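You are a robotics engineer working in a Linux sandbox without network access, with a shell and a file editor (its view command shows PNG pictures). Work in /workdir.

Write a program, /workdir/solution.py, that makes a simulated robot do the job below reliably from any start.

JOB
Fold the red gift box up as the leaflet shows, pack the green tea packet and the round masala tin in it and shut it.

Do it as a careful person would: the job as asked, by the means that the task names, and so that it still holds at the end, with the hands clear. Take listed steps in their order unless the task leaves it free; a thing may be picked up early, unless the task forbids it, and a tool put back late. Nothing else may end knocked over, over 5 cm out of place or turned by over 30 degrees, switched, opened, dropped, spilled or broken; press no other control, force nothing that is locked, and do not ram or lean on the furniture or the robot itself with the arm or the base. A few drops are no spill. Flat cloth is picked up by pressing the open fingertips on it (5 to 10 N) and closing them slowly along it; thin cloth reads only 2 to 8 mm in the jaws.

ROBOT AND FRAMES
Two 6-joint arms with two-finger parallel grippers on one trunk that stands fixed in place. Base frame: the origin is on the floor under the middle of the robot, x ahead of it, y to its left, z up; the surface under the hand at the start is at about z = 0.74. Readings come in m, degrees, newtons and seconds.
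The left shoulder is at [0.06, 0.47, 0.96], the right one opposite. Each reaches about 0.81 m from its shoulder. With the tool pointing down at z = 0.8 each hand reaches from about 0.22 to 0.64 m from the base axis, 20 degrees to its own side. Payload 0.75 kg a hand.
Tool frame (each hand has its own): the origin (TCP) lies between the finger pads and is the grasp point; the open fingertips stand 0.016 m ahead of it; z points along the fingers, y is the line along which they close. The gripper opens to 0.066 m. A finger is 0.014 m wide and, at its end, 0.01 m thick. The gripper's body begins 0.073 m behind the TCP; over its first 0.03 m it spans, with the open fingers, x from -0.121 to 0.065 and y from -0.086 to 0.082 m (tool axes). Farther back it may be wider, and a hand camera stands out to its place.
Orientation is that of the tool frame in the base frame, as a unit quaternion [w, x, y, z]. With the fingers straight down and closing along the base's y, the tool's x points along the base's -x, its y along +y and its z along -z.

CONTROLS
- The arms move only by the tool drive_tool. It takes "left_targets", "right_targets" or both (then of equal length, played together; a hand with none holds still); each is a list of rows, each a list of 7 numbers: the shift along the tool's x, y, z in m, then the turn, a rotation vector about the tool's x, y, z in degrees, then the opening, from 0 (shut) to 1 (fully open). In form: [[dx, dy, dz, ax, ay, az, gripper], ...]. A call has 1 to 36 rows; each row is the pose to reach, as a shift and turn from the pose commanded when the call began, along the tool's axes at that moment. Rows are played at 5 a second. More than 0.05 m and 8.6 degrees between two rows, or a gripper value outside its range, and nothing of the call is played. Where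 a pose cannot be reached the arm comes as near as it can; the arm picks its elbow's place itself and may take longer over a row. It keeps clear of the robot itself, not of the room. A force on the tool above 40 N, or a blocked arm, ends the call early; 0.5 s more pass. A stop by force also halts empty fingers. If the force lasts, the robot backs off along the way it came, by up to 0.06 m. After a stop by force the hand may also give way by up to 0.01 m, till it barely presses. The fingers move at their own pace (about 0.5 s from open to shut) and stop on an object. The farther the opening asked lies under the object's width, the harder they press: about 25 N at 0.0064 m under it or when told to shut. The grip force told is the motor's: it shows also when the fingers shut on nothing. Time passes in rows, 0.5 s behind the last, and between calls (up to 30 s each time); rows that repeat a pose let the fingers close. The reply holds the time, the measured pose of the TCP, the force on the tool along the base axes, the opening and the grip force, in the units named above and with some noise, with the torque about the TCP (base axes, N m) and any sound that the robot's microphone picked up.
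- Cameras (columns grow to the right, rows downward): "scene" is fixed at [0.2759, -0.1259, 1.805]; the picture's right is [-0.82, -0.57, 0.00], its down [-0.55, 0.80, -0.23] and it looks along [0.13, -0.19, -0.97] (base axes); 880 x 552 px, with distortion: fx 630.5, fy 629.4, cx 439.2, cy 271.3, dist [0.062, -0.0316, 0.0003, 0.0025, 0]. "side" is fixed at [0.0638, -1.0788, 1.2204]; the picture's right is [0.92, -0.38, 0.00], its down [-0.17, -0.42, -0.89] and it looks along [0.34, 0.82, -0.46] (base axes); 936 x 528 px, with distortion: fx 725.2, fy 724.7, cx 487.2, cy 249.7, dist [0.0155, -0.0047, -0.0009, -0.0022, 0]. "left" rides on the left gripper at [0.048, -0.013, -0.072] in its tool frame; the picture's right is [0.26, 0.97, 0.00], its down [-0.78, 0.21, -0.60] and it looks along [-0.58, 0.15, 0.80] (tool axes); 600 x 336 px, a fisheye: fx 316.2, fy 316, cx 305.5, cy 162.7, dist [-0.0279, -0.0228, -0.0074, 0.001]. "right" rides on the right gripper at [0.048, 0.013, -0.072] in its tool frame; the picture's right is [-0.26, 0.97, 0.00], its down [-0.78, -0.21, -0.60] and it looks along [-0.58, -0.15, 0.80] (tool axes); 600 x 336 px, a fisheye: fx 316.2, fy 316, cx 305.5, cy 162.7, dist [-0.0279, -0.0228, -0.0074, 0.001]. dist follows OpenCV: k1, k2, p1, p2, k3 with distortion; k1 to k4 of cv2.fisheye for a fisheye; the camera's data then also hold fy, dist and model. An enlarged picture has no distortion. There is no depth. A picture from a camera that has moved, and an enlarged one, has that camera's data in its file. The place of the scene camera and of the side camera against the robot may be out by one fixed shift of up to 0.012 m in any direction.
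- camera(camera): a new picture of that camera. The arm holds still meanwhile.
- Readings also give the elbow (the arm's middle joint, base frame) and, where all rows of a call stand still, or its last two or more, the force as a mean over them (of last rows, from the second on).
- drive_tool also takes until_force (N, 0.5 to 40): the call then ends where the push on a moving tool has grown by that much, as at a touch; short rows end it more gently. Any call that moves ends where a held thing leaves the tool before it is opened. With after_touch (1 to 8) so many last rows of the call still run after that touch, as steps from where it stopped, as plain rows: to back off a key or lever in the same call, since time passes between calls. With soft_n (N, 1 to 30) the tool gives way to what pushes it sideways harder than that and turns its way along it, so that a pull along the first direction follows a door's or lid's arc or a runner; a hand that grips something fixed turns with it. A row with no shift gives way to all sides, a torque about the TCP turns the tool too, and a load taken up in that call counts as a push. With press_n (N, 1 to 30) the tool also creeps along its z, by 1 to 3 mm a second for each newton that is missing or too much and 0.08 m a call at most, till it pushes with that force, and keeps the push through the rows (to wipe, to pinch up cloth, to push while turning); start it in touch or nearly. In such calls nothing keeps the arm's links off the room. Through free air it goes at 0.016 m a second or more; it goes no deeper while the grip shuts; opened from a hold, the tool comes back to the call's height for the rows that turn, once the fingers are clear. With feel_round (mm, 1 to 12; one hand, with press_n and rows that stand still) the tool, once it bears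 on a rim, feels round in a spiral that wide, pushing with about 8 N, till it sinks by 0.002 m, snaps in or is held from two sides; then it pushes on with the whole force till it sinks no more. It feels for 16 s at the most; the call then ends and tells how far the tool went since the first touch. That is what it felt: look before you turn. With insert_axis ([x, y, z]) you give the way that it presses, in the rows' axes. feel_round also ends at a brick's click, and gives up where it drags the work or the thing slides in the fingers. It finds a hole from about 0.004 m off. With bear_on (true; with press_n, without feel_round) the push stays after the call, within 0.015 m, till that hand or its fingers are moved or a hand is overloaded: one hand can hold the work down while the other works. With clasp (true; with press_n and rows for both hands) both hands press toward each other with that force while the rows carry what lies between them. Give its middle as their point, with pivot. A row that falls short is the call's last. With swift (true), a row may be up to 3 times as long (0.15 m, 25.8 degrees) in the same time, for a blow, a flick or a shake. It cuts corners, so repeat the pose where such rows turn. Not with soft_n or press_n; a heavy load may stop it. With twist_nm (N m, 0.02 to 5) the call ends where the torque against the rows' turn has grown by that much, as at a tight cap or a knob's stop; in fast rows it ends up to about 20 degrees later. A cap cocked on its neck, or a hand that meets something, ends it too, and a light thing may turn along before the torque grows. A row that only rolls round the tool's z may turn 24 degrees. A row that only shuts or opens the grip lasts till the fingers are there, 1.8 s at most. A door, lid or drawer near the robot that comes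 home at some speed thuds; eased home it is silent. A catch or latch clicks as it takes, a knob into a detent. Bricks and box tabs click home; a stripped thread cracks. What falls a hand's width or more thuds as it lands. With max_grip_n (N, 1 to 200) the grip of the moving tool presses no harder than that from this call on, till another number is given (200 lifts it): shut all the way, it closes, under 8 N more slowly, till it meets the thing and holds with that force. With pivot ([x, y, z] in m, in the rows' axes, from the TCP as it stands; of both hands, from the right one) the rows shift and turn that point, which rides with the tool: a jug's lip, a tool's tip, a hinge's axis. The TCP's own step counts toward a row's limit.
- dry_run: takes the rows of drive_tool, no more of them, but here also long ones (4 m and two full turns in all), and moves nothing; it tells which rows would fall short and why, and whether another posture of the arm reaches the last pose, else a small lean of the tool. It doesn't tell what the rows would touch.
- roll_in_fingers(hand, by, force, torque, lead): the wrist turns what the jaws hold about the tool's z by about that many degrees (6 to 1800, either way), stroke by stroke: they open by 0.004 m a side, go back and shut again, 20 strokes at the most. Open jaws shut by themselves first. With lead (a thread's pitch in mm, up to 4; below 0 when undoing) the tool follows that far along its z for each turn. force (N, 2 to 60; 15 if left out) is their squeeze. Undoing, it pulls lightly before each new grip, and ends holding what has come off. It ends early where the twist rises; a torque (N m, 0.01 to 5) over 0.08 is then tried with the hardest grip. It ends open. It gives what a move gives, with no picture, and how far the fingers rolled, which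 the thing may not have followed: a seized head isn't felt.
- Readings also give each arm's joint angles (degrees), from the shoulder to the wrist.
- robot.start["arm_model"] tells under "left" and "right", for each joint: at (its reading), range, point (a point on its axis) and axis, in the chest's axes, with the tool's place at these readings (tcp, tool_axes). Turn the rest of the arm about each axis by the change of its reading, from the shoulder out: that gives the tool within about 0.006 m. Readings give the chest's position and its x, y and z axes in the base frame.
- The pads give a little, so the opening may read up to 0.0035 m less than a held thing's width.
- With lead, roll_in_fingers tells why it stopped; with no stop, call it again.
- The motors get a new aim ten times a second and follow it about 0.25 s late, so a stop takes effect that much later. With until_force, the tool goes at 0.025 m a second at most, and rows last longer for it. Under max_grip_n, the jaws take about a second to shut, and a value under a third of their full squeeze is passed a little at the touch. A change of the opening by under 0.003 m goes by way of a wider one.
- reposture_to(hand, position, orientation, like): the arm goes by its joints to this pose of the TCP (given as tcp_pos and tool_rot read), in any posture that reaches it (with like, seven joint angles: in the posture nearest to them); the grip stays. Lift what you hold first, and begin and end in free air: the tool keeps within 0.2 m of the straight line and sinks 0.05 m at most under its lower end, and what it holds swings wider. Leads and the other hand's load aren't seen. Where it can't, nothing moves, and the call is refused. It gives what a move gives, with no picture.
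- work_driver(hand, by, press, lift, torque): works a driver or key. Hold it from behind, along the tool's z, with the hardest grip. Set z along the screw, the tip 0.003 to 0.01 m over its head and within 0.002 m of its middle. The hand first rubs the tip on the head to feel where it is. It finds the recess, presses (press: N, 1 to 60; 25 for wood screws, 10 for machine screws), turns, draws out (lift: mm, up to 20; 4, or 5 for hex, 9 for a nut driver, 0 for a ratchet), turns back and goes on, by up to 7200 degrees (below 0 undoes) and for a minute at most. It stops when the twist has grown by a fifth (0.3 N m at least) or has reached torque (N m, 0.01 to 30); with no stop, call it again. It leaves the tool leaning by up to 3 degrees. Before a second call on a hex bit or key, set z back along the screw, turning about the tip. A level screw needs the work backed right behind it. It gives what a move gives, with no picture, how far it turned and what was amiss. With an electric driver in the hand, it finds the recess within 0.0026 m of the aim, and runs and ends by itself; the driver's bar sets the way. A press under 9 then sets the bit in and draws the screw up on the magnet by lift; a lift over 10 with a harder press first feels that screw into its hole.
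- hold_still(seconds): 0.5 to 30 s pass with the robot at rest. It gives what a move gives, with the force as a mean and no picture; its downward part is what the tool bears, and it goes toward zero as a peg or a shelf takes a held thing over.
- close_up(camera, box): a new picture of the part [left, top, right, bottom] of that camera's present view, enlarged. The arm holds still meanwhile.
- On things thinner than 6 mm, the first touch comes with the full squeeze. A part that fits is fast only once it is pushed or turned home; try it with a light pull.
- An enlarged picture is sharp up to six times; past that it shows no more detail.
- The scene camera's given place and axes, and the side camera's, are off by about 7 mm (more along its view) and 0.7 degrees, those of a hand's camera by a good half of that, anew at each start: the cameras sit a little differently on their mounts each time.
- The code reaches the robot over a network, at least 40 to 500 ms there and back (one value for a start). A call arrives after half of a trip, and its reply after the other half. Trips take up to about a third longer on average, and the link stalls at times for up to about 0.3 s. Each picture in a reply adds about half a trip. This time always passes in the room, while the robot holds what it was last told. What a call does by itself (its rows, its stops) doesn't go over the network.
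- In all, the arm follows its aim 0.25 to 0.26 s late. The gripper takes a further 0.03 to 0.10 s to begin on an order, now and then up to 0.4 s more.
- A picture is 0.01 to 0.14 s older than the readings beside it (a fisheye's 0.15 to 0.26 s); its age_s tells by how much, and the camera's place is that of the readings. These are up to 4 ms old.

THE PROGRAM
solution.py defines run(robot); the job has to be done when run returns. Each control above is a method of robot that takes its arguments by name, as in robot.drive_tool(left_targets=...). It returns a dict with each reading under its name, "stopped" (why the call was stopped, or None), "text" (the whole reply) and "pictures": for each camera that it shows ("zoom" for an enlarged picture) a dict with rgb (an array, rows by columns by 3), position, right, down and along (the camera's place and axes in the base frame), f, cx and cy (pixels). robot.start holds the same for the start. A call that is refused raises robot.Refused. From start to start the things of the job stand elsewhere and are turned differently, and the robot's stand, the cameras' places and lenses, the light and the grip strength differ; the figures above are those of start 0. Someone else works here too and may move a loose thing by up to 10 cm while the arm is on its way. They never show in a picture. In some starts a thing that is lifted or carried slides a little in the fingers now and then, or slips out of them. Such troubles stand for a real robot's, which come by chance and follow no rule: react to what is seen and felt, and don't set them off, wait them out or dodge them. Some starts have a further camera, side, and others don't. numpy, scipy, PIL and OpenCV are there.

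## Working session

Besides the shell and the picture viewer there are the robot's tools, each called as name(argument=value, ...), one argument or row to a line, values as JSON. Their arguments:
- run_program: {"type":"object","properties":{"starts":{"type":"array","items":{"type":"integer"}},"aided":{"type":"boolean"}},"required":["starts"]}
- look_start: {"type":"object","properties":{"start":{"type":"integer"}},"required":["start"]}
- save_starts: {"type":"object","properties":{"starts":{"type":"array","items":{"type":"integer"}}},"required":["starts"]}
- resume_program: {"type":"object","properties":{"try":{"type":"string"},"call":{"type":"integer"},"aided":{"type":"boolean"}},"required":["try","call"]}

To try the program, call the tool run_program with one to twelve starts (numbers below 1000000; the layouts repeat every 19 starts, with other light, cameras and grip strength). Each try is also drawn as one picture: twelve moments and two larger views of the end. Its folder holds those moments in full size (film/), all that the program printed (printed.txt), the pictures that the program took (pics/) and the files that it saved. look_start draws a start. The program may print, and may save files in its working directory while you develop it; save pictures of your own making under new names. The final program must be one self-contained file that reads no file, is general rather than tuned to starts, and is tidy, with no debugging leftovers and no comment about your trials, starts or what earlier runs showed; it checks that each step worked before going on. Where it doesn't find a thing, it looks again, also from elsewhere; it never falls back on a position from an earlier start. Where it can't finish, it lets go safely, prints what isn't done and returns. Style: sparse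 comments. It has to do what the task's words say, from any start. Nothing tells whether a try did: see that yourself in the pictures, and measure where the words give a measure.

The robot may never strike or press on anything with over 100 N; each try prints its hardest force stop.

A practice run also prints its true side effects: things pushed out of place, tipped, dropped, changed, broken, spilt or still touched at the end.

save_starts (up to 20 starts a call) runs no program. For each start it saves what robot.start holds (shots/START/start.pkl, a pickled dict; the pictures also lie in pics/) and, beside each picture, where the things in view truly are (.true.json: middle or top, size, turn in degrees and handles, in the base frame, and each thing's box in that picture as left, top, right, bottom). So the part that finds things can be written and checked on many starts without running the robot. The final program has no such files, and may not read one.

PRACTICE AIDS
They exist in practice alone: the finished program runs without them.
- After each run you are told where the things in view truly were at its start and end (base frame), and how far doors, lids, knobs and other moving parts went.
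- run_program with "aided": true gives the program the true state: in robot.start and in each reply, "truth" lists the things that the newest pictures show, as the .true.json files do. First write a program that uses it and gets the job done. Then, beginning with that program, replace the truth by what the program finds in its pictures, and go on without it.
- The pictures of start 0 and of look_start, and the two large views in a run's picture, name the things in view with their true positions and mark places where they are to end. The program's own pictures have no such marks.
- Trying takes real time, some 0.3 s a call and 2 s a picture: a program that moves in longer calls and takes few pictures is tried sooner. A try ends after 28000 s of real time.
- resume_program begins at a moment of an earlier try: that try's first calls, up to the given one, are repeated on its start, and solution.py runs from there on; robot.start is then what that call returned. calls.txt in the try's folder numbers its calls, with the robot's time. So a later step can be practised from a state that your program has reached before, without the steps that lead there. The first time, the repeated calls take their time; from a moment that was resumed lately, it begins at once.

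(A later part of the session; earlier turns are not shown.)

```bash
cd /workdir; cat runs/083_start20/log.txt; cut -c1-150 runs/083_start20/trace.txt | sed -e 's/ fe+8[0-9] be+8[0-9]//; s/ i+2[0-9]//' ; tail -5 mockA.txt mockB.txt
```

```text
RESUMED 082_start20/state0439
STEP 12 roll_side -1 call 439 t789
   glance 444 t797 310/356 e -0.2 -1.3 -0.6  
   look 459 t827 333/384 e -0.5 -0.2 -0.8 r--7 i-+7  | f85 b79 fe+88 be+84 i+22 fe-88 be-82 o-43 r-47 i-16
STEP 12 roll_side -1 call 459 t827
   glance 464 t839 324/371 e -1.1 0.2 -0.8 i-+7  
   glance 473 t853 350/373 e -0.9 -0.3 -0.7 r--7 i-+7  
   look 488 t883 266/417 e -20.2 0.3 0.3 i-+9 FIXED | f85 b84 fe+88 be+84 i+22 fe-88 be-82 o-50 r-44 i-58
STEP 12 roll_side -1 call 488 t883
  TROUBLE 488 the right hand doesn't reach the box ['roll_side', 'break_rim', 'enter', 'reach']
   look 495 t902 382/598 e -11.1 0.8 0.1 FIXED | f85 b84 fe+88 be+84 i+22 fe-88 be-82 o-50 r-44 i-58
STEP 12 roll_side -1 call 495 t902
   glance 501 t918 396/500 e -1.0 0.0 0.0  
  TROUBLE 504 the right hand doesn't reach the box ['roll_side', 'break_rim', 'enter', 'reach']
   look 512 t937 707/784 e -2.3 -1.2 0.0 be-+7 o-+3 r--4 FIXED | f85 b84 fe+88 be+84 i+22 fe-88 be-82 o-50 r-44 i-58
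STEP 12 roll_side -1 call 512 t937
   glance 519 t952 518/570 e -1.4 -1.3 0.2  
  TROUBLE 525 the right hand doesn't reach the box ['roll_side', 'break_rim', 'enter', 'reach']
   look 533 t973 738/801 e 0.1 -0.3 0.1  | f85 b84 fe+88 be+84 i+22 fe-88 be-82 o-50 r-44 i-58
STEP 12 roll_side -1 call 533 t973
   glance 540 t988 510/566 e -0.8 -0.2 0.1  
  TROUBLE 545 the right hand doesn't reach the box ['roll_side', 'break_rim', 'enter', 'reach']
   look 553 t1008 739/816 e -0.0 -0.6 -0.7  | f85 b84 fe+88 be+84 i+22 fe-88 be-82 o-50 r-44 i-58
STEP 12 roll_side -1 call 553 t1008
   glance 560 t1022 514/577 e -1.1 -0.6 -0.7  
  TROUBLE 566 the right hand doesn't reach the box ['roll_side', 'break_rim', 'enter', 'reach']
HALT
END 566 t1030 f85 b84 fe+88 be+84 i+22 fe-88 be-82 o-50 r-44 i-58
440 794 r 16 F 6 1 -1 w30.1/0 f85 b81 i-23 [0.384, -0.139] 82.0 
441 796 r 10 F 2 0 3 w30.1/0 fe-88 o-28 i-23 [0.384, -0.139] 82.0 
442 797 . 0 F 1 1 2 w30.1/0 fe-88 o-28 i-23 [0.384, -0.139] 82.0 
445 798 r 1 F -6 -1 1 w30.1/0 fe-88 o-28 i-23 [0.384, -0.139] 82.0 
446 799 r 1 F -4 -1 1 w30.1/0 fe-88 o-28 i-23 [0.384, -0.139] 82.0 
447 802 r 8 F -4 -2 2 w6.3/0 fe-88 be-82 o-36 i-20 [0.384, -0.139] 82.0 
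448 803 r 1 F 4 -1 -4 w6.3/0 fe-88 be-82 o-36 i-18 [0.384, -0.139] 82.0 
449 804 r 1 F 4 -1 -5 w6.0/0 fe-88 be-82 o-36 i-18 [0.384, -0.139] 82.0 tilt1
450 807 r 14 F -4 -6 6 w1.5/33 fe-88 be-82 o-22 r-84 i-6 [0.384, -0.139] 82.0 
451 811 . 0 F -4 -6 6 w1.5/33 fe-88 be-82 o-22 r-85 i-6 [0.384, -0.139] 82.0 
452 813 r 10 F -5 -8 2 w1.5/33 fe-88 be-87 o-81 r-36 i-2 [0.384, -0.139] 82.0 
453 817 . 0 F -3 -6 3 w1.5/34 fe-88 be-88 o-82 r-36 i-2 [0.384, -0.139] 82.0 
454 821 r 14 F 1 0 -4 w28.1/0 fe-88 be-82 o-43 r-47 i-16 [0.384, -0.139] 82.0 
455 825 r 15 F -9 -4 -1 w66.0/0 f85 b79 fe-88 r-47 i-16 [0.384, -0.139] 82.0 
456 826 r 3 F -8 -4 -1 w66.0/0 f85 b79 fe-88 r-47 i-16 [0.384, -0.139] 82.0 
457 827 . 0 F -9 -4 -1 w66.0/0 f85 b79 fe-88 r-47 i-16 [0.384, -0.139] 82.0 
460 836 r 16 F 5 2 1 w0.2/25 f85 b79 i-16 [0.384, -0.139] 82.0 
461 838 r 7 F 1 0 4 w0.2/25 f85 b79 i-16 [0.384, -0.139] 82.0 
462 839 . 0 F 0 1 3 w0.2/25 f85 b79 i-16 [0.384, -0.139] 82.0 
465 840 r 1 F 5 2 -1 w0.2/25 f85 b79 i-16 [0.384, -0.139] 82.0 
466 841 r 1 F 4 2 -1 w0.2/25 f85 b79 i-16 [0.384, -0.139] 82.0 
467 843 r 4 F 2 -1 3 w0.2/25 be-82 i-16 [0.384, -0.139] 82.0 
468 850 r 32 F 6 1 -2 w0.2/26 f85 be-82 i-16 [0.384, -0.139] 82.0 
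469 851 r 2 F -1 1 -4 w0.2/25 f85 b85 i-16 [0.384, -0.139] 82.0 
470 852 r 5 F -5 -1 0 w66.2/0 fe-88 o-41 r-47 i-16 [0.384, -0.139] 82.0 
471 853 . 0 F -6 -1 1 w66.2/0 fe-88 o-41 r-47 i-16 [0.384, -0.139] 82.0 
474 855 r 1 F -4 1 2 w66.2/0 fe-88 o-41 r-47 i-16 [0.384, -0.139] 82.0 
475 862 r 36 F 0 0 3 w39.9/0 f85 b82 fe-89 be-89 o-88 r-77 i-58 [0.384, -0.139] 82.0 
476 864 r 6 F 6 4 -3 w18.2/1 f85 fe-90 be-91 o-90 r-77 i-90 [0.384, -0.139] 82.0 
477 867 r 8 F 6 6 0 w5.6/20 f85 fe-90 be-90 o-90 r-73 i-107 [0.384, -0.139] 82.0 
478 870 r 11 F 2 1 2 w0.0/26 fe-89 be-82 o-47 r-51 i-63 [0.383, -0.139] 81.0 
479 870 r 1 F 0 1 2 w0.0/26 fe-89 be-82 o-47 r-51 i-64 [0.383, -0.139] 81.0 
480 871 r 1 F -4 -2 1 w0.0/26 fe-89 be-82 o-46 r-51 i-64 [0.383, -0.139] 81.0 
481 872 r 1 F 2 0 -3 w0.0/26 fe-89 be-82 o-47 r-50 i-62 [0.383, -0.139] 81.0 
482 875 r 12 F 6 3 22 w0.0/26 f85 fe-89 be-92 o-52 r-40 i-77 [0.383, -0.139] 81.0 
483 877 r 5 F 0 -1 -4 w0.0/26 fe-88 be-82 o-50 r-44 i-58 [0.383, -0.14] 81.0 
484 881 r 15 F -9 -4 0 w66.2/0 f85 fe-88 r-44 i-58 [0.383, -0.14] 81.0 
485 882 r 4 F -10 -4 0 w66.2/0 f85 b84 fe-88 r-44 i-58 [0.383, -0.14] 81.0 
486 883 . 0 F -9 -4 -1 w66.2/0 f85 b84 fe-88 r-44 i-58 [0.383, -0.14] 81.0 
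489 893 l 7 F 5 -5 -4 w65.8/0 f85 fe-88 o-50 r-44 i-58 [0.383, -0.14] 81.0 
490 898 l 17 F 6 -2 0 w65.8/0 f85 b84 fe+88 fe-88 be-82 o-50 r-44 i-58 [0.383, -0.14] 81.0 
491 900 l 7 F 5 -2 2 w65.8/0 f85 b84 fe+88 fe-88 be-82 o-50 r-44 i-58 [0.383, -0.14] 81.0 
492 901 r 4 F -12 -8 0 w66.2/0 f85 b84 fe-88 r-44 i-58 [0.383, -0.14] 81.0 
493 902 . 0 F -10 -8 0 w66.2/0 f85 b84 fe-88 r-44 i-58 [0.383, -0.14] 81.0 
496 910 r 15 F 5 1 2 w66.2/0 f85 b84 fe-88 be-82 o-50 r-44 i-58 [0.383, -0.14] 81.0 
497 914 l 16 F -6 3 0 w65.8/0 b84 r-44 [0.383, -0.14] 81.0 
498 917 l 9 F -6 5 2 w65.8/0 f85 b84 fe-88 [0.383, -0.14] 81.0 
499 918 . 0 F 3 2 1 w66.2/0 f85 b84 fe-88 [0.383, -0.14] 81.0 
502 919 l 1 F -6 6 2 w65.8/0 f85 b84 fe-88 [0.383, -0.14] 81.0 
503 921 l 5 F -6 6 3 w65.8/0 f85 b84 fe-88 be-82 [0.383, -0.14] 81.0 
504 922 l 6 F -3 3 17 w65.8/0 f85 b84 fe-88 be-82 [0.383, -0.14] 81.0 
505 924 l 7 F 7 -7 -4 w65.8/0 f85 b84 fe-88 [0.382, -0.14] 81.0 
506 929 l 17 F 5 -2 0 w65.8/0 b84 fe-88 be-82 o-50 r-44 i-58 [0.382, -0.14] 81.0 
507 931 l 7 F 4 0 2 w65.8/0 f85 b84 fe-88 be-82 o-50 r-44 i-58 [0.382, -0.14] 81.0 
508 935 r 16 F -6 -1 1 w66.2/0 f85 b84 fe+88 fe-88 be-82 o-50 r-44 i-58 [0.382, -0.14] 81.0 
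509 936 r 2 F -6 -2 1 w66.2/0 f85 b84 fe+88 fe-88 be-82 o-50 r-44 i-58 [0.382, -0.14] 81.0 
510 937 . 0 F -6 -2 0 w66.2/0 f85 b84 fe+88 fe-88 be-82 o-50 r-44 i-58 [0.382, -0.14] 81.0 
513 943 r 16 F 5 0 1 w66.2/0 f85 b84 fe-88 be-82 o-50 r-44 i-58 [0.382, -0.14] 81.0 
514 944 r 2 F 5 1 2 w66.2/0 f85 b84 fe-88 be-82 o-50 r-44 i-58 [0.382, -0.14] 81.0 
515 948 l 16 F -6 4 0 w65.8/0 b84 r-44 [0.382, -0.14] 81.0 
516 950 l 9 F -6 6 3 w65.8/0 f85 b84 fe-88 [0.382, -0.14] 81.0 
517 952 . 0 F 4 1 0 w66.2/0 f85 b84 fe-88 [0.382, -0.14] 81.0 
520 953 l 1 F 7 -7 -3 w65.8/0 f85 b84 fe-88 [0.382, -0.14] 81.0 
521 954 l 1 F 7 -7 -4 w65.8/0 f85 b84 fe-88 [0.382, -0.14] 81.0 
522 954 l 1 F -4 4 1 w65.8/0 f85 b84 fe-88 [0.382, -0.14] 81.0 
523 955 l 1 F -5 6 2 w65.8/0 f85 b84 fe-88 [0.382, -0.14] 81.0 
524 957 l 5 F -5 6 2 w65.8/0 f85 b84 fe-88 be-82 [0.382, -0.14] 81.0 
525 959 l 6 F 3 -1 17 w65.8/0 f85 b84 fe-88 be-82 [0.383, -0.141] 81.0 
526 960 l 7 F 6 -6 -4 w65.8/0 f85 b84 fe-88 [0.383, -0.141] 81.0 
527 965 l 17 F 6 -2 0 w65.8/0 b84 fe-88 be-82 o-50 r-44 i-58 [0.383, -0.141] 81.0 
528 967 l 7 F 4 -1 2 w65.8/0 f85 b84 fe-88 be-82 o-50 r-44 i-58 [0.383, -0.141] 81.0 
529 971 r 16 F -7 -1 0 w66.2/0 f85 b84 fe+88 fe-88 be-82 o-50 r-44 i-58 [0.383, -0.141] 81.0 
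530 972 r 2 F -6 -2 1 w66.2/0 f85 b84 fe+88 fe-88 be-82 o-50 r-44 i-58 [0.383, -0.141] 81.0 
531 973 . 0 F -6 -2 1 w66.2/0 f85 b84 fe+88 fe-88 be-82 o-50 r-44 i-58 [0.383, -0.141] 81.0 
534 979 r 16 F 5 1 2 w66.2/0 f85 b84 fe-88 be-82 o-50 r-44 i-58 [0.383, -0.141] 81.0 
535 980 r 2 F 5 0 2 w66.2/0 f85 b84 fe-88 be-82 o-50 r-44 i-58 [0.383, -0.141] 81.0 
536 984 l 16 F -5 3 1 w65.8/0 b84 r-44 [0.383, -0.141] 81.0 
537 986 l 9 F -5 5 2 w65.8/0 f85 b84 fe-88 [0.383, -0.141] 81.0 
538 988 . 0 F 3 2 0 w66.2/0 f85 b84 fe-88 [0.383, -0.141] 81.0 
541 989 l 1 F -6 5 2 w65.8/0 f85 b84 fe-88 [0.383, -0.141] 81.0 
542 990 l 1 F 5 -4 -4 w65.8/0 f85 b84 fe-88 [0.383, -0.141] 81.0 
543 991 l 5 F -5 5 2 w65.8/0 f85 b84 fe-88 be-82 [0.383, -0.141] 81.0 
544 992 l 1 F -6 5 3 w65.8/0 f85 b84 fe-88 be-82 [0.383, -0.141] 81.0 
545 994 l 6 F 0 -1 15 w65.7/0 f85 b84 fe-88 be-82 [0.383, -0.141] 81.0 
546 996 l 7 F 7 -6 -4 w65.8/0 f85 b84 fe-88 [0.382, -0.14] 82.0 
547 1000 l 17 F 6 -2 0 w65.8/0 b84 fe-88 be-82 o-50 r-44 i-58 [0.382, -0.14] 82.0 
548 1002 l 7 F 5 -1 1 w65.8/0 f85 b84 fe-88 be-82 o-50 r-44 i-58 [0.382, -0.14] 82.0 
549 1006 r 16 F -7 -2 1 w66.2/0 f85 b84 fe+88 fe-88 be-82 o-50 r-44 i-58 [0.382, -0.14] 82.0 
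550 1007 r 2 F -6 -2 2 w66.2/0 f85 b84 fe+88 fe-88 be-82 o-50 r-44 i-58 [0.382, -0.14] 82.0 
551 1008 . 0 F -6 -3 2 w66.2/0 f85 b84 fe+88 fe-88 be-82 o-50 r-44 i-58 [0.382, -0.14] 82.0 
554 1014 r 16 F 5 2 2 w66.2/0 f85 b84 fe-88 be-82 o-50 r-44 i-58 [0.382, -0.14] 82.0 
555 1015 r 2 F 4 0 2 w66.2/0 f85 b84 fe-88 be-82 o-50 r-44 i-58 [0.382, -0.14] 82.0 
556 1019 l 16 F -6 4 1 w65.8/0 b84 r-44 [0.382, -0.14] 82.0 
557 1022 l 9 F -6 5 3 w65.8/0 f85 b84 fe-88 [0.382, -0.14] 82.0 
558 1022 . 0 F 3 1 0 w66.2/0 f85 b84 fe-88 [0.382, -0.14] 82.0 
561 1024 l 1 F -6 5 1 w65.8/0 f85 b84 fe-88 [0.382, -0.14] 82.0 
562 1025 l 1 F -7 6 2 w65.8/0 f85 b84 fe-88 [0.382, -0.14] 82.0 
563 1025 l 1 F 7 -6 -4 w65.8/0 f85 b84 fe-88 [0.382, -0.14] 82.0 
564 1026 l 1 F 7 -6 -3 w65.8/0 f85 b84 fe-88 [0.382, -0.14] 82.0 
565 1028 l 5 F -6 5 3 w65.8/0 f85 b84 fe-88 be-82 [0.382, -0.14] 82.0 
566 1030 l 6 F -2 2 15 w65.8/0 f85 b84 fe-88 be-82 [0.382, -0.14] 82.0 tail: option used in invalid context -- 5
```

```bash
cd /workdir; ls -d runs/04[4-9]* runs/05[0-3]*; cat e37.py; for r in 049 051; do cat runs/${r}_*/printed.txt | cut -c1-220 | tail -45; done
```

```text
runs/044_start16
runs/045_start16
runs/046_start16
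runs/047_start16
runs/048_start16
runs/049_start16
runs/050_start16
runs/051_start16
runs/052_start16
runs/053_start16
def run(robot):
    d=Dev(robot,('right',)); b=d.b; a=d.r; s=-1
    d.look('0',(0,0,40),.3)
    def I(x,z,lean,g,N=0):
        w=V(-s*sind(lean),0,-cosd(lean)); return (V(s*(x+g/2*cosd(lean)),-12,z-g/2*sind(lean)),aimed(w,Y),g,N)
    O=lambda x,z,lean,ox=88.5: I(x,z,lean,(ox-x)/cosd(lean))
    go(d,[I(85,66,0,0),I(100,90,10,0),I(112,100,28,66)],step=.012); d.sh('rest')
    for w in (I(110,80,28,66),I(102,68,28,66),I(82,69,28,66),I(62,67,28,66),O(62,66,28,102),O(58,65,28,93),O(52,63,28),O(48,50,14),O(52,35,0),O(60,26,0,88),O(72,22,0,87)):
        if not go(d,[w],step=.006): return
        d.sh(str(w[0].round()))
    R=aimed(-Z,Y)
    Q=lambda z,g,N=0: (V(s*(83.6-max(g-7,0)/2),-12,z),R,g,N)
    go(d,[Q(22,12),Q(22,7)]+[Q(22,0)]*5,limit=15); d.sh('shut')
    for N in (5,10,15,20,25,30):
        if 'click' in b.reply['text']: break
        go(d,[Q(21,0,N)]*2,step=.002); d.sh('down %d'%N)
    go(d,[Q(22,0,0)]+[(V(s*83.6,-12,22),R,g,0) for g in (12,24,24)]+[(V(s*83.6,-12,80),R,24,0)],limit=200); d.look('end',(0,0,40),.3)
```

```bash
cd /workdir; for r in 042 049 050 051 052 053; do echo == $r; ls runs/${r}_start16 | head -8 | tr '\n' ' '; cat runs/${r}_start16/log.txt 2>/dev/null | cut -c1-200 | grep -v "^ *look\|^ *fit" | tail -42; done | cut -c1-190 | head -230
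```

```text
== 042
calls.txt film.png log.txt printed.txt solution.py 0 bw=83 fw=83 lbe=-4 lfe=-5 rbe=90 rfe=90 riw=110 row=90 rwt=70 box [0.361, -0.145, 0.747] yaw -103.0 tilt 0
[ 84.4141 -10.3253  21.1115]
up t 357.3 e [-1.2  0.6  1.1] F [-0.9 -0.1 -4.9] w 10.8 0N bw=83 fw=83 lbe=-4 lfe=-5 low=4 rbe=90 rfe=90 riw=108 row=90 rwt=67 box [0.361, -0.144, 0.753] yaw -103.0 tilt 4
shut 5 t 359.6 e [-0.6  0.7 -0.9] F [-0.1  2.7  0.9] w 6.8 7N fw=83 lbe=-4 lfe=-5 rbe=90 rfe=90 riw=110 row=90 rwt=69 box [0.36, -0.144, 0.75] yaw -103.0 tilt 1
down 27 t 361.3 e [-1.4  0.  -1.8] F [0.2 2.2 9.3] w 6.3 5N bw=83 fw=83 lbe=-4 lfe=-5 rbe=90 rfe=90 riw=110 row=90 rwt=70 box [0.36, -0.144, 0.747] yaw -103.0 tilt 0
down 22 t 363.0 e [-1.4 -0.1 -1. ] F [1.1 1.9 9.8] w 6.3 6N bw=83 fw=83 lbe=-4 lfe=-5 rbe=90 rfe=90 riw=106 row=90 rwt=75 box [0.36, -0.144, 0.747] yaw -103.0 tilt 0
down 17 t 364.7 e [-1.2 -0.1 -1.6] F [-1.1  1.5 10.1] w 6.4 6N bw=83 fw=83 lbe=-4 lfe=-5 rbe=90 rfe=90 riw=102 row=90 rwt=78 box [0.36, -0.144, 0.747] yaw -103.0 tilt 0
held t 367.4 e [-1.2 -0.2 -1.8] F [0.8 1.5 9.4] w 6.3 6N bw=83 fw=83 lbe=-4 lfe=-5 rbe=90 rfe=90 riw=102 row=90 rwt=78 box [0.36, -0.144, 0.747] yaw -103.0 tilt 0
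open 12 t 368.9 e [-2.2 -0.6 -2.7] F [-2.6 -4.2 -0.2] w 11.6 1N bw=83 fw=83 lbe=-4 lfe=-5 rbe=90 rfe=90 riw=103 row=90 rwt=76 box [0.359, -0.144, 0.747] yaw -103.0 tilt 0
up t 370.0 e [-1.4  0.8 -0.8] F [-0.5 -0.7 -3.4] w 11.5 0N bw=83 fw=83 lbe=-4 lfe=-5 rbe=90 rfe=90 riw=103 row=90 rwt=76 box [0.359, -0.144, 0.75] yaw -103.0 tilt 2
shut 12 t 372.6 e [0.4 0.2 0.1] F [1.8 2.1 0.9] w 6.0 19N fw=84 lbe=-4 lfe=-5 rbe=90 rfe=90 riw=104 row=90 rwt=77 box [0.36, -0.144, 0.747] yaw -103.0 tilt 0
down 27 t 374.4 e [ 0.9 -0.4  4.4] F [-0.8 -0.1 31. ] w 6.1 20N fw=84 lbe=-4 lfe=-5 rbe=90 rfe=90 riw=93 row=90 rwt=88 box [0.36, -0.144, 0.747] yaw -103.0 tilt 0 heard: click, click
oint angles: [41.9, 22.1, 0.0, 116.3, -1.0, 42.1, -123.0]
right_elbow: [0.1851, -0.3587, 1.2143]
right joints allow a turn about the tool's z of: [290.0, -50.0]
chest position: [-0.0004, 0.0001, 0.9601]
chest axes: [[1.0, 0.0, 0.0004], [0.0, 1.0, -0.0002], [-0.0004, 0.0002, 1.0]]
heard: click, click
down 22 t 376.1 e [ 1.2 -0.6  5.1] F [-1.5 -0.7 31.9] w 6.6 20N fw=84 lbe=-4 lfe=-5 rbe=89 rfe=89 riw=93 row=90 rwt=88 box [0.36, -0.144, 0.747] yaw -103.0 tilt 0
down 17 t 377.8 e [ 1.6 -0.6  5.1] F [-1.2 -2.3 31.8] w 6.6 20N bw=84 fw=84 lbe=-4 lfe=-5 rbe=89 rfe=89 riw=93 row=90 rwt=88 box [0.36, -0.144, 0.747] yaw -103.0 tilt 0
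held t 380.5 e [ 1.3 -0.7  3.4] F [-0.5  0.2 31. ] w 6.2 20N bw=84 fw=84 lbe=-4 lfe=-5 rbe=89 rfe=89 riw=93 row=90 rwt=88 box [0.36, -0.144, 0.747] yaw -103.0 tilt 0
open 12 t 382.0 e [-2.3 -1.5 -2.9] F [-1.4 -1.6 -1. ] w 11.9 0N bw=84 fw=84 lbe=-4 lfe=-5 rbe=89 rfe=89 riw=94 row=90 rwt=85 box [0.358, -0.145, 0.747] yaw -104.0 tilt 0
up t 383.1 e [-1.2  0.3  1.3] F [ 0.9 -1.  -4.3] w 11.9 0N fw=84 lbe=-4 lfe=-5 rbe=89 rfe=89 riw=94 row=90 rwt=85 box [0.358, -0.145, 0.749] yaw -104.0 tilt 1
1 fw=84 lbe=-4 lfe=-5 rbe=89 rfe=89 riw=94 row=90 rwt=85 box [0.358, -0.144, 0.749] yaw -104.0 tilt 1
== 049
calls.txt film.png log.txt printed.txt solution.py 0 lbe=89 lfe=90 liw=30 low=89 lwt=65 rbe=90 rfe=90 riw=84 row=90 rwt=96 box [0.394, -0.143, 0.747] yaw 84.0 tilt 0
rest t 536.7 e [ 1.2 -1.2  1.6] F [ 5.7  1.5 -2.5] w 66.0 0N fw=87 lfe=88 liw=29 low=51 lwt=45 rbe=90 rfe=90 riw=84 row=90 rwt=96 box [0.394, -0.143, 0.747] yaw 84.0 tilt 0
[-139.  -12.   65.] t 538.2 e [-0.3  0.1 -0.1] F [ 0.6 -0.6  2.9] w 66.0 0N lbe=84 lfe=88 liw=29 low=51 lwt=45 rbe=90 rfe=90 riw=84 row=90 rwt=96 box [0.394, -0.143, 0.747] yaw 84.0 tilt 0
[-131.  -12.   53.] t 539.5 e [-0.5 -0.3 -0.5] F [-5.9 -1.7  2.8] w 66.1 0N lbe=83 lfe=88 liw=36 low=48 lwt=61 rbe=90 rfe=90 riw=84 row=90 rwt=97 box [0.394, -0.143, 0.747] yaw 84.0 tilt 0
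[-111.  -12.   54.] t 541.0 e [-0.1 -0.9 -0.7] F [-5.3 -2.6  2. ] w 66.0 0N lbe=86 lfe=88 liw=35 low=64 lwt=61 rbe=90 rfe=90 riw=84 row=90 rwt=97 box [0.394, -0.143, 0.747] yaw 84.0 tilt 0
[-91. -12.  52.] t 542.5 e [ 0.8 -0.4 -0.8] F [-5.6 -2.2  0.9] w 66.0 0N lbe=88 lfe=88 liw=35 low=80 lwt=60 rbe=90 rfe=90 riw=84 row=90 rwt=97 box [0.394, -0.143, 0.747] yaw 84.0 tilt 0
[-82. -12.  55.] t 543.6 e [ 0.6 -0.4 -1.4] F [-4.5 -2.4  0. ] w 44.9 0N lbe=88 lfe=88 liw=37 low=76 lwt=63 rbe=90 rfe=90 riw=84 row=90 rwt=97 box [0.394, -0.143, 0.747] yaw 84.0 tilt 0
[-76. -12.  56.] t 545.3 e [ 0.6 -1.2 -0.6] F [-5.7 -4.1  2.3] w 40.0 0N lbe=88 lfe=89 liw=37 low=80 lwt=61 rbe=90 rfe=90 riw=84 row=90 rwt=97 box [0.394, -0.143, 0.747] yaw 84.0 tilt 0
[-70. -12.  53.] t 546.7 e [ 1.5 -1.   0. ] F [-4.6 -2.8  2.3] w 41.0 0N lbe=89 lfe=89 liw=35 low=87 lwt=59 rbe=90 rfe=90 riw=83 row=90 rwt=97 box [0.394, -0.143, 0.747] yaw 84.0 tilt 0
[-68. -12.  45.] t 548.1 e [ 1.2 -0.4  0.4] F [-5.6 -3.5  2.1] w 41.0 0N fw=87 lbe=90 lfe=90 liw=40 low=90 lwt=71 rbe=90 rfe=90 riw=83 row=90 rwt=97 box [0.394, -0.143, 0.747] yaw 84.0 tilt 
[-70. -12.  35.] t 549.4 e [0.5 0.2 1.3] F [-4.  -4.3  1.7] w 34.9 0N fw=87 lbe=89 lfe=89 liw=46 low=89 lwt=85 rbe=90 rfe=90 riw=83 row=90 rwt=97 box [0.394, -0.143, 0.747] yaw 84.0 tilt 0
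[-74. -12.  26.] t 550.6 e [1.9 0.4 2.1] F [-0.1  1.5  3.4] w 30.9 0N fw=87 lbe=90 lfe=90 liw=50 low=90 lwt=97 rbe=90 rfe=90 riw=83 row=90 rwt=97 box [0.395, -0.142, 0.747] yaw 85.0 tilt 0
  HALT stopped in row 2 (right hand): the held thing left the tool; the commanded pose is now the measured one []
== 050
calls.txt film.png log.txt printed.txt solution.py 0 fw=87 lbe=90 lfe=90 liw=65 low=90 lwt=98 rbe=90 rfe=90 riw=83 row=90 rwt=96 box [0.395, -0.141, 0.747] yaw 85.0 tilt 0
shut t 557.2 e [1.5 3.5 3.9] F [ 4.6  4.  -1.3] w 13.4 13N fw=87 lbe=90 lfe=90 liw=78 low=90 lwt=89 rbe=90 rfe=90 riw=83 row=90 rwt=96 box [0.395, -0.141, 0.747] yaw 85.0 tilt 0
down 5 t 558.3 e [1.7 3.3 4.9] F [ 1.8  1.5 14.8] w 13.3 13N fw=87 lbe=90 lfe=90 liw=79 low=90 lwt=88 rbe=90 rfe=90 riw=83 row=90 rwt=96 box [0.395, -0.141, 0.747] yaw 85.0 tilt 0
down 10 t 559.4 e [1.8 3.2 4.9] F [-1.2 -0.6 18.2] w 13.3 13N fw=87 lbe=90 lfe=90 liw=79 low=90 lwt=88 rbe=90 rfe=90 riw=83 row=90 rwt=96 box [0.395, -0.141, 0.747] yaw 85.0 tilt 0
down 15 t 560.5 e [1.9 3.2 4.9] F [ 0.7  1.6 22.5] w 13.3 14N fw=87 lbe=90 lfe=90 liw=79 low=90 lwt=88 rbe=90 rfe=90 riw=83 row=90 rwt=96 box [0.395, -0.141, 0.747] yaw 85.0 tilt 0
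down 20 t 561.6 e [1.9 3.1 4.8] F [ 1.2  2.4 26.4] w 13.3 13N fw=87 lbe=90 lfe=90 liw=79 low=90 lwt=88 rbe=90 rfe=90 riw=83 row=90 rwt=96 box [0.395, -0.141, 0.747] yaw 85.0 tilt 0
down 25 t 562.7 e [1.8 3.  4.5] F [-1.5 -0.7 25.1] w 13.5 13N fw=87 lbe=90 lfe=90 liw=78 low=90 lwt=89 rbe=90 rfe=90 riw=83 row=90 rwt=96 box [0.395, -0.141, 0.747] yaw 85.0 tilt 0
down 30 t 563.8 e [2.  3.3 3.9] F [ 2.1  3.5 30. ] w 13.3 15N fw=87 lbe=90 lfe=90 liw=78 low=90 lwt=89 rbe=90 rfe=90 riw=83 row=90 rwt=96 box [0.395, -0.141, 0.747] yaw 85.0 tilt 0
end lbe=84 lfe=88 liw=46 low=51 lwt=56 rbe=90 rfe=90 riw=82 row=90 rwt=97 box [0.395, -0.141, 0.747] yaw 85.0 tilt 0
== 051
calls.txt film.png log.txt pics printed.txt solution.py 0 lbe=84 lfe=88 liw=46 low=50 lwt=57 rbe=89 rfe=90 riw=82 row=90 rwt=97 box [0.397, -0.14, 0.747] yaw 87.0 tilt 0
rest t 570.8 e [ 1.4 -2.   1.1] F [0.9 0.1 2.4] w 65.8 0N fw=87 lfe=88 liw=46 low=49 lwt=56 rbe=90 rfe=90 riw=82 row=90 rwt=97 box [0.398, -0.139, 0.748] yaw 87.0 tilt 0
28 t 576.1 e [-0.1 -1.7  0.1] F [-4.9 -3.1  1.2] w 40.8 0N lbe=89 lfe=89 liw=46 low=83 lwt=56 rbe=90 rfe=90 riw=82 row=90 rwt=97 box [0.399, -0.139, 0.747] yaw 88.0 tilt 0
[-68. -12.  45.] t 577.4 e [-0.1 -0.3 -0. ] F [-4.8 -3.5  1.6] w 41.3 1N fw=87 lbe=89 lfe=89 liw=52 low=84 lwt=65 rbe=90 rfe=90 riw=82 row=90 rwt=97 box [0.399, -0.138, 0.747] yaw 88.0 tilt 
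[-69. -12.  35.] t 578.8 e [ 0.6  0.4 -0.4] F [-4.8 -4.7  2.1] w 38.1 0N fw=87 lbe=89 lfe=89 liw=66 low=87 lwt=70 rbe=90 rfe=90 riw=82 row=90 rwt=97 box [0.399, -0.138, 0.747] yaw 88.0 tilt 
[-70. -12.  22.] t 580.1 e [0.7 0.7 0.7] F [-0.6  2.4  2.2] w 34.6 0N fw=87 lbe=89 lfe=89 liw=68 low=88 lwt=80 rbe=90 rfe=90 riw=82 row=90 rwt=97 box [0.399, -0.138, 0.747] yaw 88.0 tilt 0
[-73. -12.  14.] t 581.3 e [0.3 1.4 0.3] F [1.1 1.3 2.9] w 29.9 0N fw=87 lbe=89 lfe=89 liw=71 low=89 lwt=86 rbe=90 rfe=90 riw=82 row=90 rwt=97 box [0.4, -0.138, 0.748] yaw 88.0 tilt 0
[-76. -12.  11.] t 582.2 e [0.8 0.9 0.3] F [1.3 1.5 2.9] w 22.5 0N fw=87 lbe=89 lfe=89 liw=74 low=89 lwt=90 rbe=90 rfe=90 riw=82 row=90 rwt=97 box [0.4, -0.138, 0.748] yaw 88.0 tilt 0
[-78. -12.  11.] t 583.1 e [0.8 2.2 0.3] F [ 4.5  4.8 -4.6] w 18.8 0N fw=87 lbe=89 lfe=89 liw=76 low=89 lwt=91 rbe=90 rfe=90 riw=82 row=90 rwt=97 box [0.4, -0.138, 0.748] yaw 88.0 tilt 0
shut t 585.5 e [0.4 2.7 0.7] F [ 6.4  7.1 -0.9] w 6.1 20N fw=87 lbe=90 lfe=90 liw=106 low=90 lwt=74 rbe=89 rfe=90 riw=82 row=90 rwt=97 box [0.4, -0.138, 0.747] yaw 88.0 tilt 0
down 5 t 586.6 e [-0.6  2.5  0.2] F [5.9 8.4 0.6] w 6.1 19N fw=87 lbe=90 lfe=90 liw=106 low=90 lwt=74 rbe=89 rfe=90 riw=82 row=90 rwt=97 box [0.399, -0.138, 0.747] yaw 88.0 tilt 0
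down 10 t 587.7 e [-1.1  2.3 -0.1] F [7.6 7.8 0.3] w 6.1 20N fw=87 lbe=90 lfe=90 liw=106 low=90 lwt=74 rbe=89 rfe=90 riw=82 row=90 rwt=97 box [0.399, -0.138, 0.747] yaw 88.0 tilt 0
down 15 t 588.8 e [-1.1  2.2 -0. ] F [5.4 6.3 4. ] w 6.1 20N fw=87 lbe=90 lfe=90 liw=106 low=90 lwt=74 rbe=89 rfe=90 riw=82 row=90 rwt=97 box [0.399, -0.138, 0.747] yaw 88.0 tilt 0
down 20 t 589.9 e [-1.1  2.3 -0. ] F [5.6 6.4 9.2] w 6.1 20N fw=87 lbe=90 lfe=90 liw=106 low=90 lwt=74 rbe=89 rfe=90 riw=82 row=90 rwt=97 box [0.399, -0.138, 0.747] yaw 88.0 tilt 0
down 25 t 590.9 e [-1.1  2.2 -0. ] F [ 5.5  5.4 12.5] w 6.1 19N fw=87 lbe=90 lfe=90 liw=106 low=90 lwt=74 rbe=89 rfe=90 riw=82 row=90 rwt=97 box [0.399, -0.138, 0.747] yaw 88.0 tilt 0
down 30 t 592.0 e [-1.   2.2 -0. ] F [ 0.8  3.9 14.3] w 6.1 20N fw=87 lbe=90 lfe=90 liw=105 low=90 lwt=75 rbe=89 rfe=90 riw=82 row=90 rwt=97 box [0.399, -0.138, 0.747] yaw 88.0 tilt 0
end lbe=90 lfe=90 liw=101 low=90 lwt=78 rbe=90 rfe=90 riw=82 row=90 rwt=97 box [0.399, -0.137, 0.747] yaw 88.0 tilt 0
== 052
calls.txt film.png log.txt printed.txt solution.py   STOP stopped in row 3 (left hand): the force on the tool passed its limit at 46 N (the readings
  HALT []
== 053
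calls.txt film.png log.txt printed.txt solution.py 0 lbe=90 lfe=90 liw=101 low=90 lwt=78 rbe=90 rfe=90 riw=82 row=90 rwt=97 box [0.399, -0.137, 0.747] yaw 88.0 tilt 0
rim 6 t 601.6 e [0.8 0.4 0.9] F [ 0.4  1.  11.5] w 0.0 26N lbe=90 lfe=90 liw=91 low=90 lwt=88 rbe=90 rfe=90 riw=82 row=90 rwt=97 box [0.4, -0.136, 0.747] yaw 89.0 tilt 0
rim 12 t 602.7 e [ 1.  -0.1  0.8] F [-1.7 -2.3 17.2] w 0.0 26N lbe=90 lfe=90 liw=91 low=90 lwt=89 rbe=90 rfe=90 riw=82 row=90 rwt=97 box [0.4, -0.136, 0.747] yaw 89.0 tilt 0
rim 18 t 603.8 e [ 1.1 -0.2  0.8] F [-0.7  0.1 22. ] w 0.0 26N lbe=90 lfe=90 liw=91 low=90 lwt=90 rbe=90 rfe=90 riw=82 row=90 rwt=97 box [0.4, -0.136, 0.747] yaw 89.0 tilt 0
rim 24 t 604.9 e [ 1.1 -0.2  0.7] F [-1.3 -0.8 26. ] w 0.0 25N lbe=90 lfe=90 liw=89 low=90 lwt=91 rbe=90 rfe=90 riw=82 row=90 rwt=97 box [0.4, -0.136, 0.747] yaw 89.0 tilt 0
pressed lbe=90 lfe=90 liw=89 low=90 lwt=92 rbe=90 rfe=90 riw=82 row=90 rwt=97 box [0.4, -0.136, 0.747] yaw 89.0 tilt 0
behind bw=85 fw=87 lbe=90 rbe=90 rfe=90 riw=82 rlw=2 row=90 rwt=97 box [0.402, -0.135, 0.748] yaw 90.0 tilt 0
30 t 620.8 e [-4.2 -0.7 -2.1] F [-5.1 -0.4  2.6] w 49.6 0N bw=85 fw=87 lbe=90 llw=15 l=5 rbe=90 rfe=90 riw=82 rlw=-5 row=90 rwt=97 box [0.406, -0.132, 0.748] yaw 93.0 tilt 1
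60 t 622.3 e [-0. -3. -2.] F [-3.8 -4.4  3.2] w 50.0 0N bw=85 fw=87 lbe=90 llw=40 lwt=91 l=6 rbe=90 rfe=90 riw=82 rlw=-5 row=90 rwt=97 box [0.408, -0.13, 0.749] yaw 94.0 tilt 1
90 t 623.8 e [ 2.4 -4.3 -1.5] F [-4.6 -2.8  2.7] w 50.1 0N bw=85 fw=87 lbe=90 llw=73 lwt=91 l=4 rbe=90 rfe=90 riw=82 row=90 rwt=97 box [0.409, -0.13, 0.749] yaw 95.0 tilt 1
110 t 624.9 e [ 2.5 -3.7 -1.3] F [-3.5 -3.6  2.1] w 50.1 0N bw=85 fw=87 lbe=90 llw=95 lwt=91 l=2 rbe=90 rfe=90 riw=82 row=90 rwt=97 box [0.409, -0.13, 0.749] yaw 95.0 tilt 1
110 bw=85 fw=87 lbe=90 llw=95 lwt=91 l=2 rbe=90 rfe=90 riw=82 row=90 rwt=97 box [0.409, -0.13, 0.749] yaw 95.0 tilt 1
135 t 626.7 e [-0.1 -2.2 -1.8] F [-4.6 -2.6  2.6] w 29.1 0N bw=85 fw=87 lbe=90 liw=89 low=90 rbe=89 rfe=90 riw=82 rlw=16 row=90 rwt=98 box [0.396, -0.109, 0.827] yaw 86.0 tilt 70
158 t 628.0 e [ 1.  -2.4 -1.6] F [ 6.1  0.6 -3. ] w 15.0 0N bw=85 fw=87 lbe=90 liw=89 low=90 rbe=89 rfe=90 riw=83 rlw=16 row=90 rwt=98 box [0.396, -0.109, 0.827] yaw 86.0 tilt 70
held t 633.7 e [ 0.3 -2.4 -1.6] F [ 4.9  0.5 -2.1] w 15.0 0N bw=85 fw=87 lbe=90 liw=89 low=90 rbe=89 rfe=90 riw=83 rlw=19 row=90 rwt=98 box [0.395, -0.106, 0.827] yaw 86.0 tilt 71
158 bw=85 fw=87 lbe=90 liw=89 low=90 rbe=89 rfe=90 riw=83 rlw=20 row=90 rwt=98 box [0.395, -0.106, 0.827] yaw 86.0 tilt 71
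free t 637.9 e [ 1.  -0.7 -2. ] F [ 4.3  2.1 -2.3] w 50.1 0N bw=85 fw=87 liw=89 lwt=91 l=-7 rbe=89 rfe=90 riw=83 rlw=22 row=90 rwt=98 box [0.395, -0.105, 0.828] yaw 86.0 tilt 71
end bw=85 fw=87 liw=89 lwt=91 l=-7 rbe=89 rfe=90 riw=83 rlw=22 row=90 rwt=98 box [0.395, -0.105, 0.828] yaw 86.0 tilt 71
end bw=85 fw=87 liw=89 lwt=91 l=-8 rbe=89 rfe=90 riw=83 rlw=22 row=90 rwt=98 box [0.395, -0.104, 0.828] yaw 86.0 tilt 71
```

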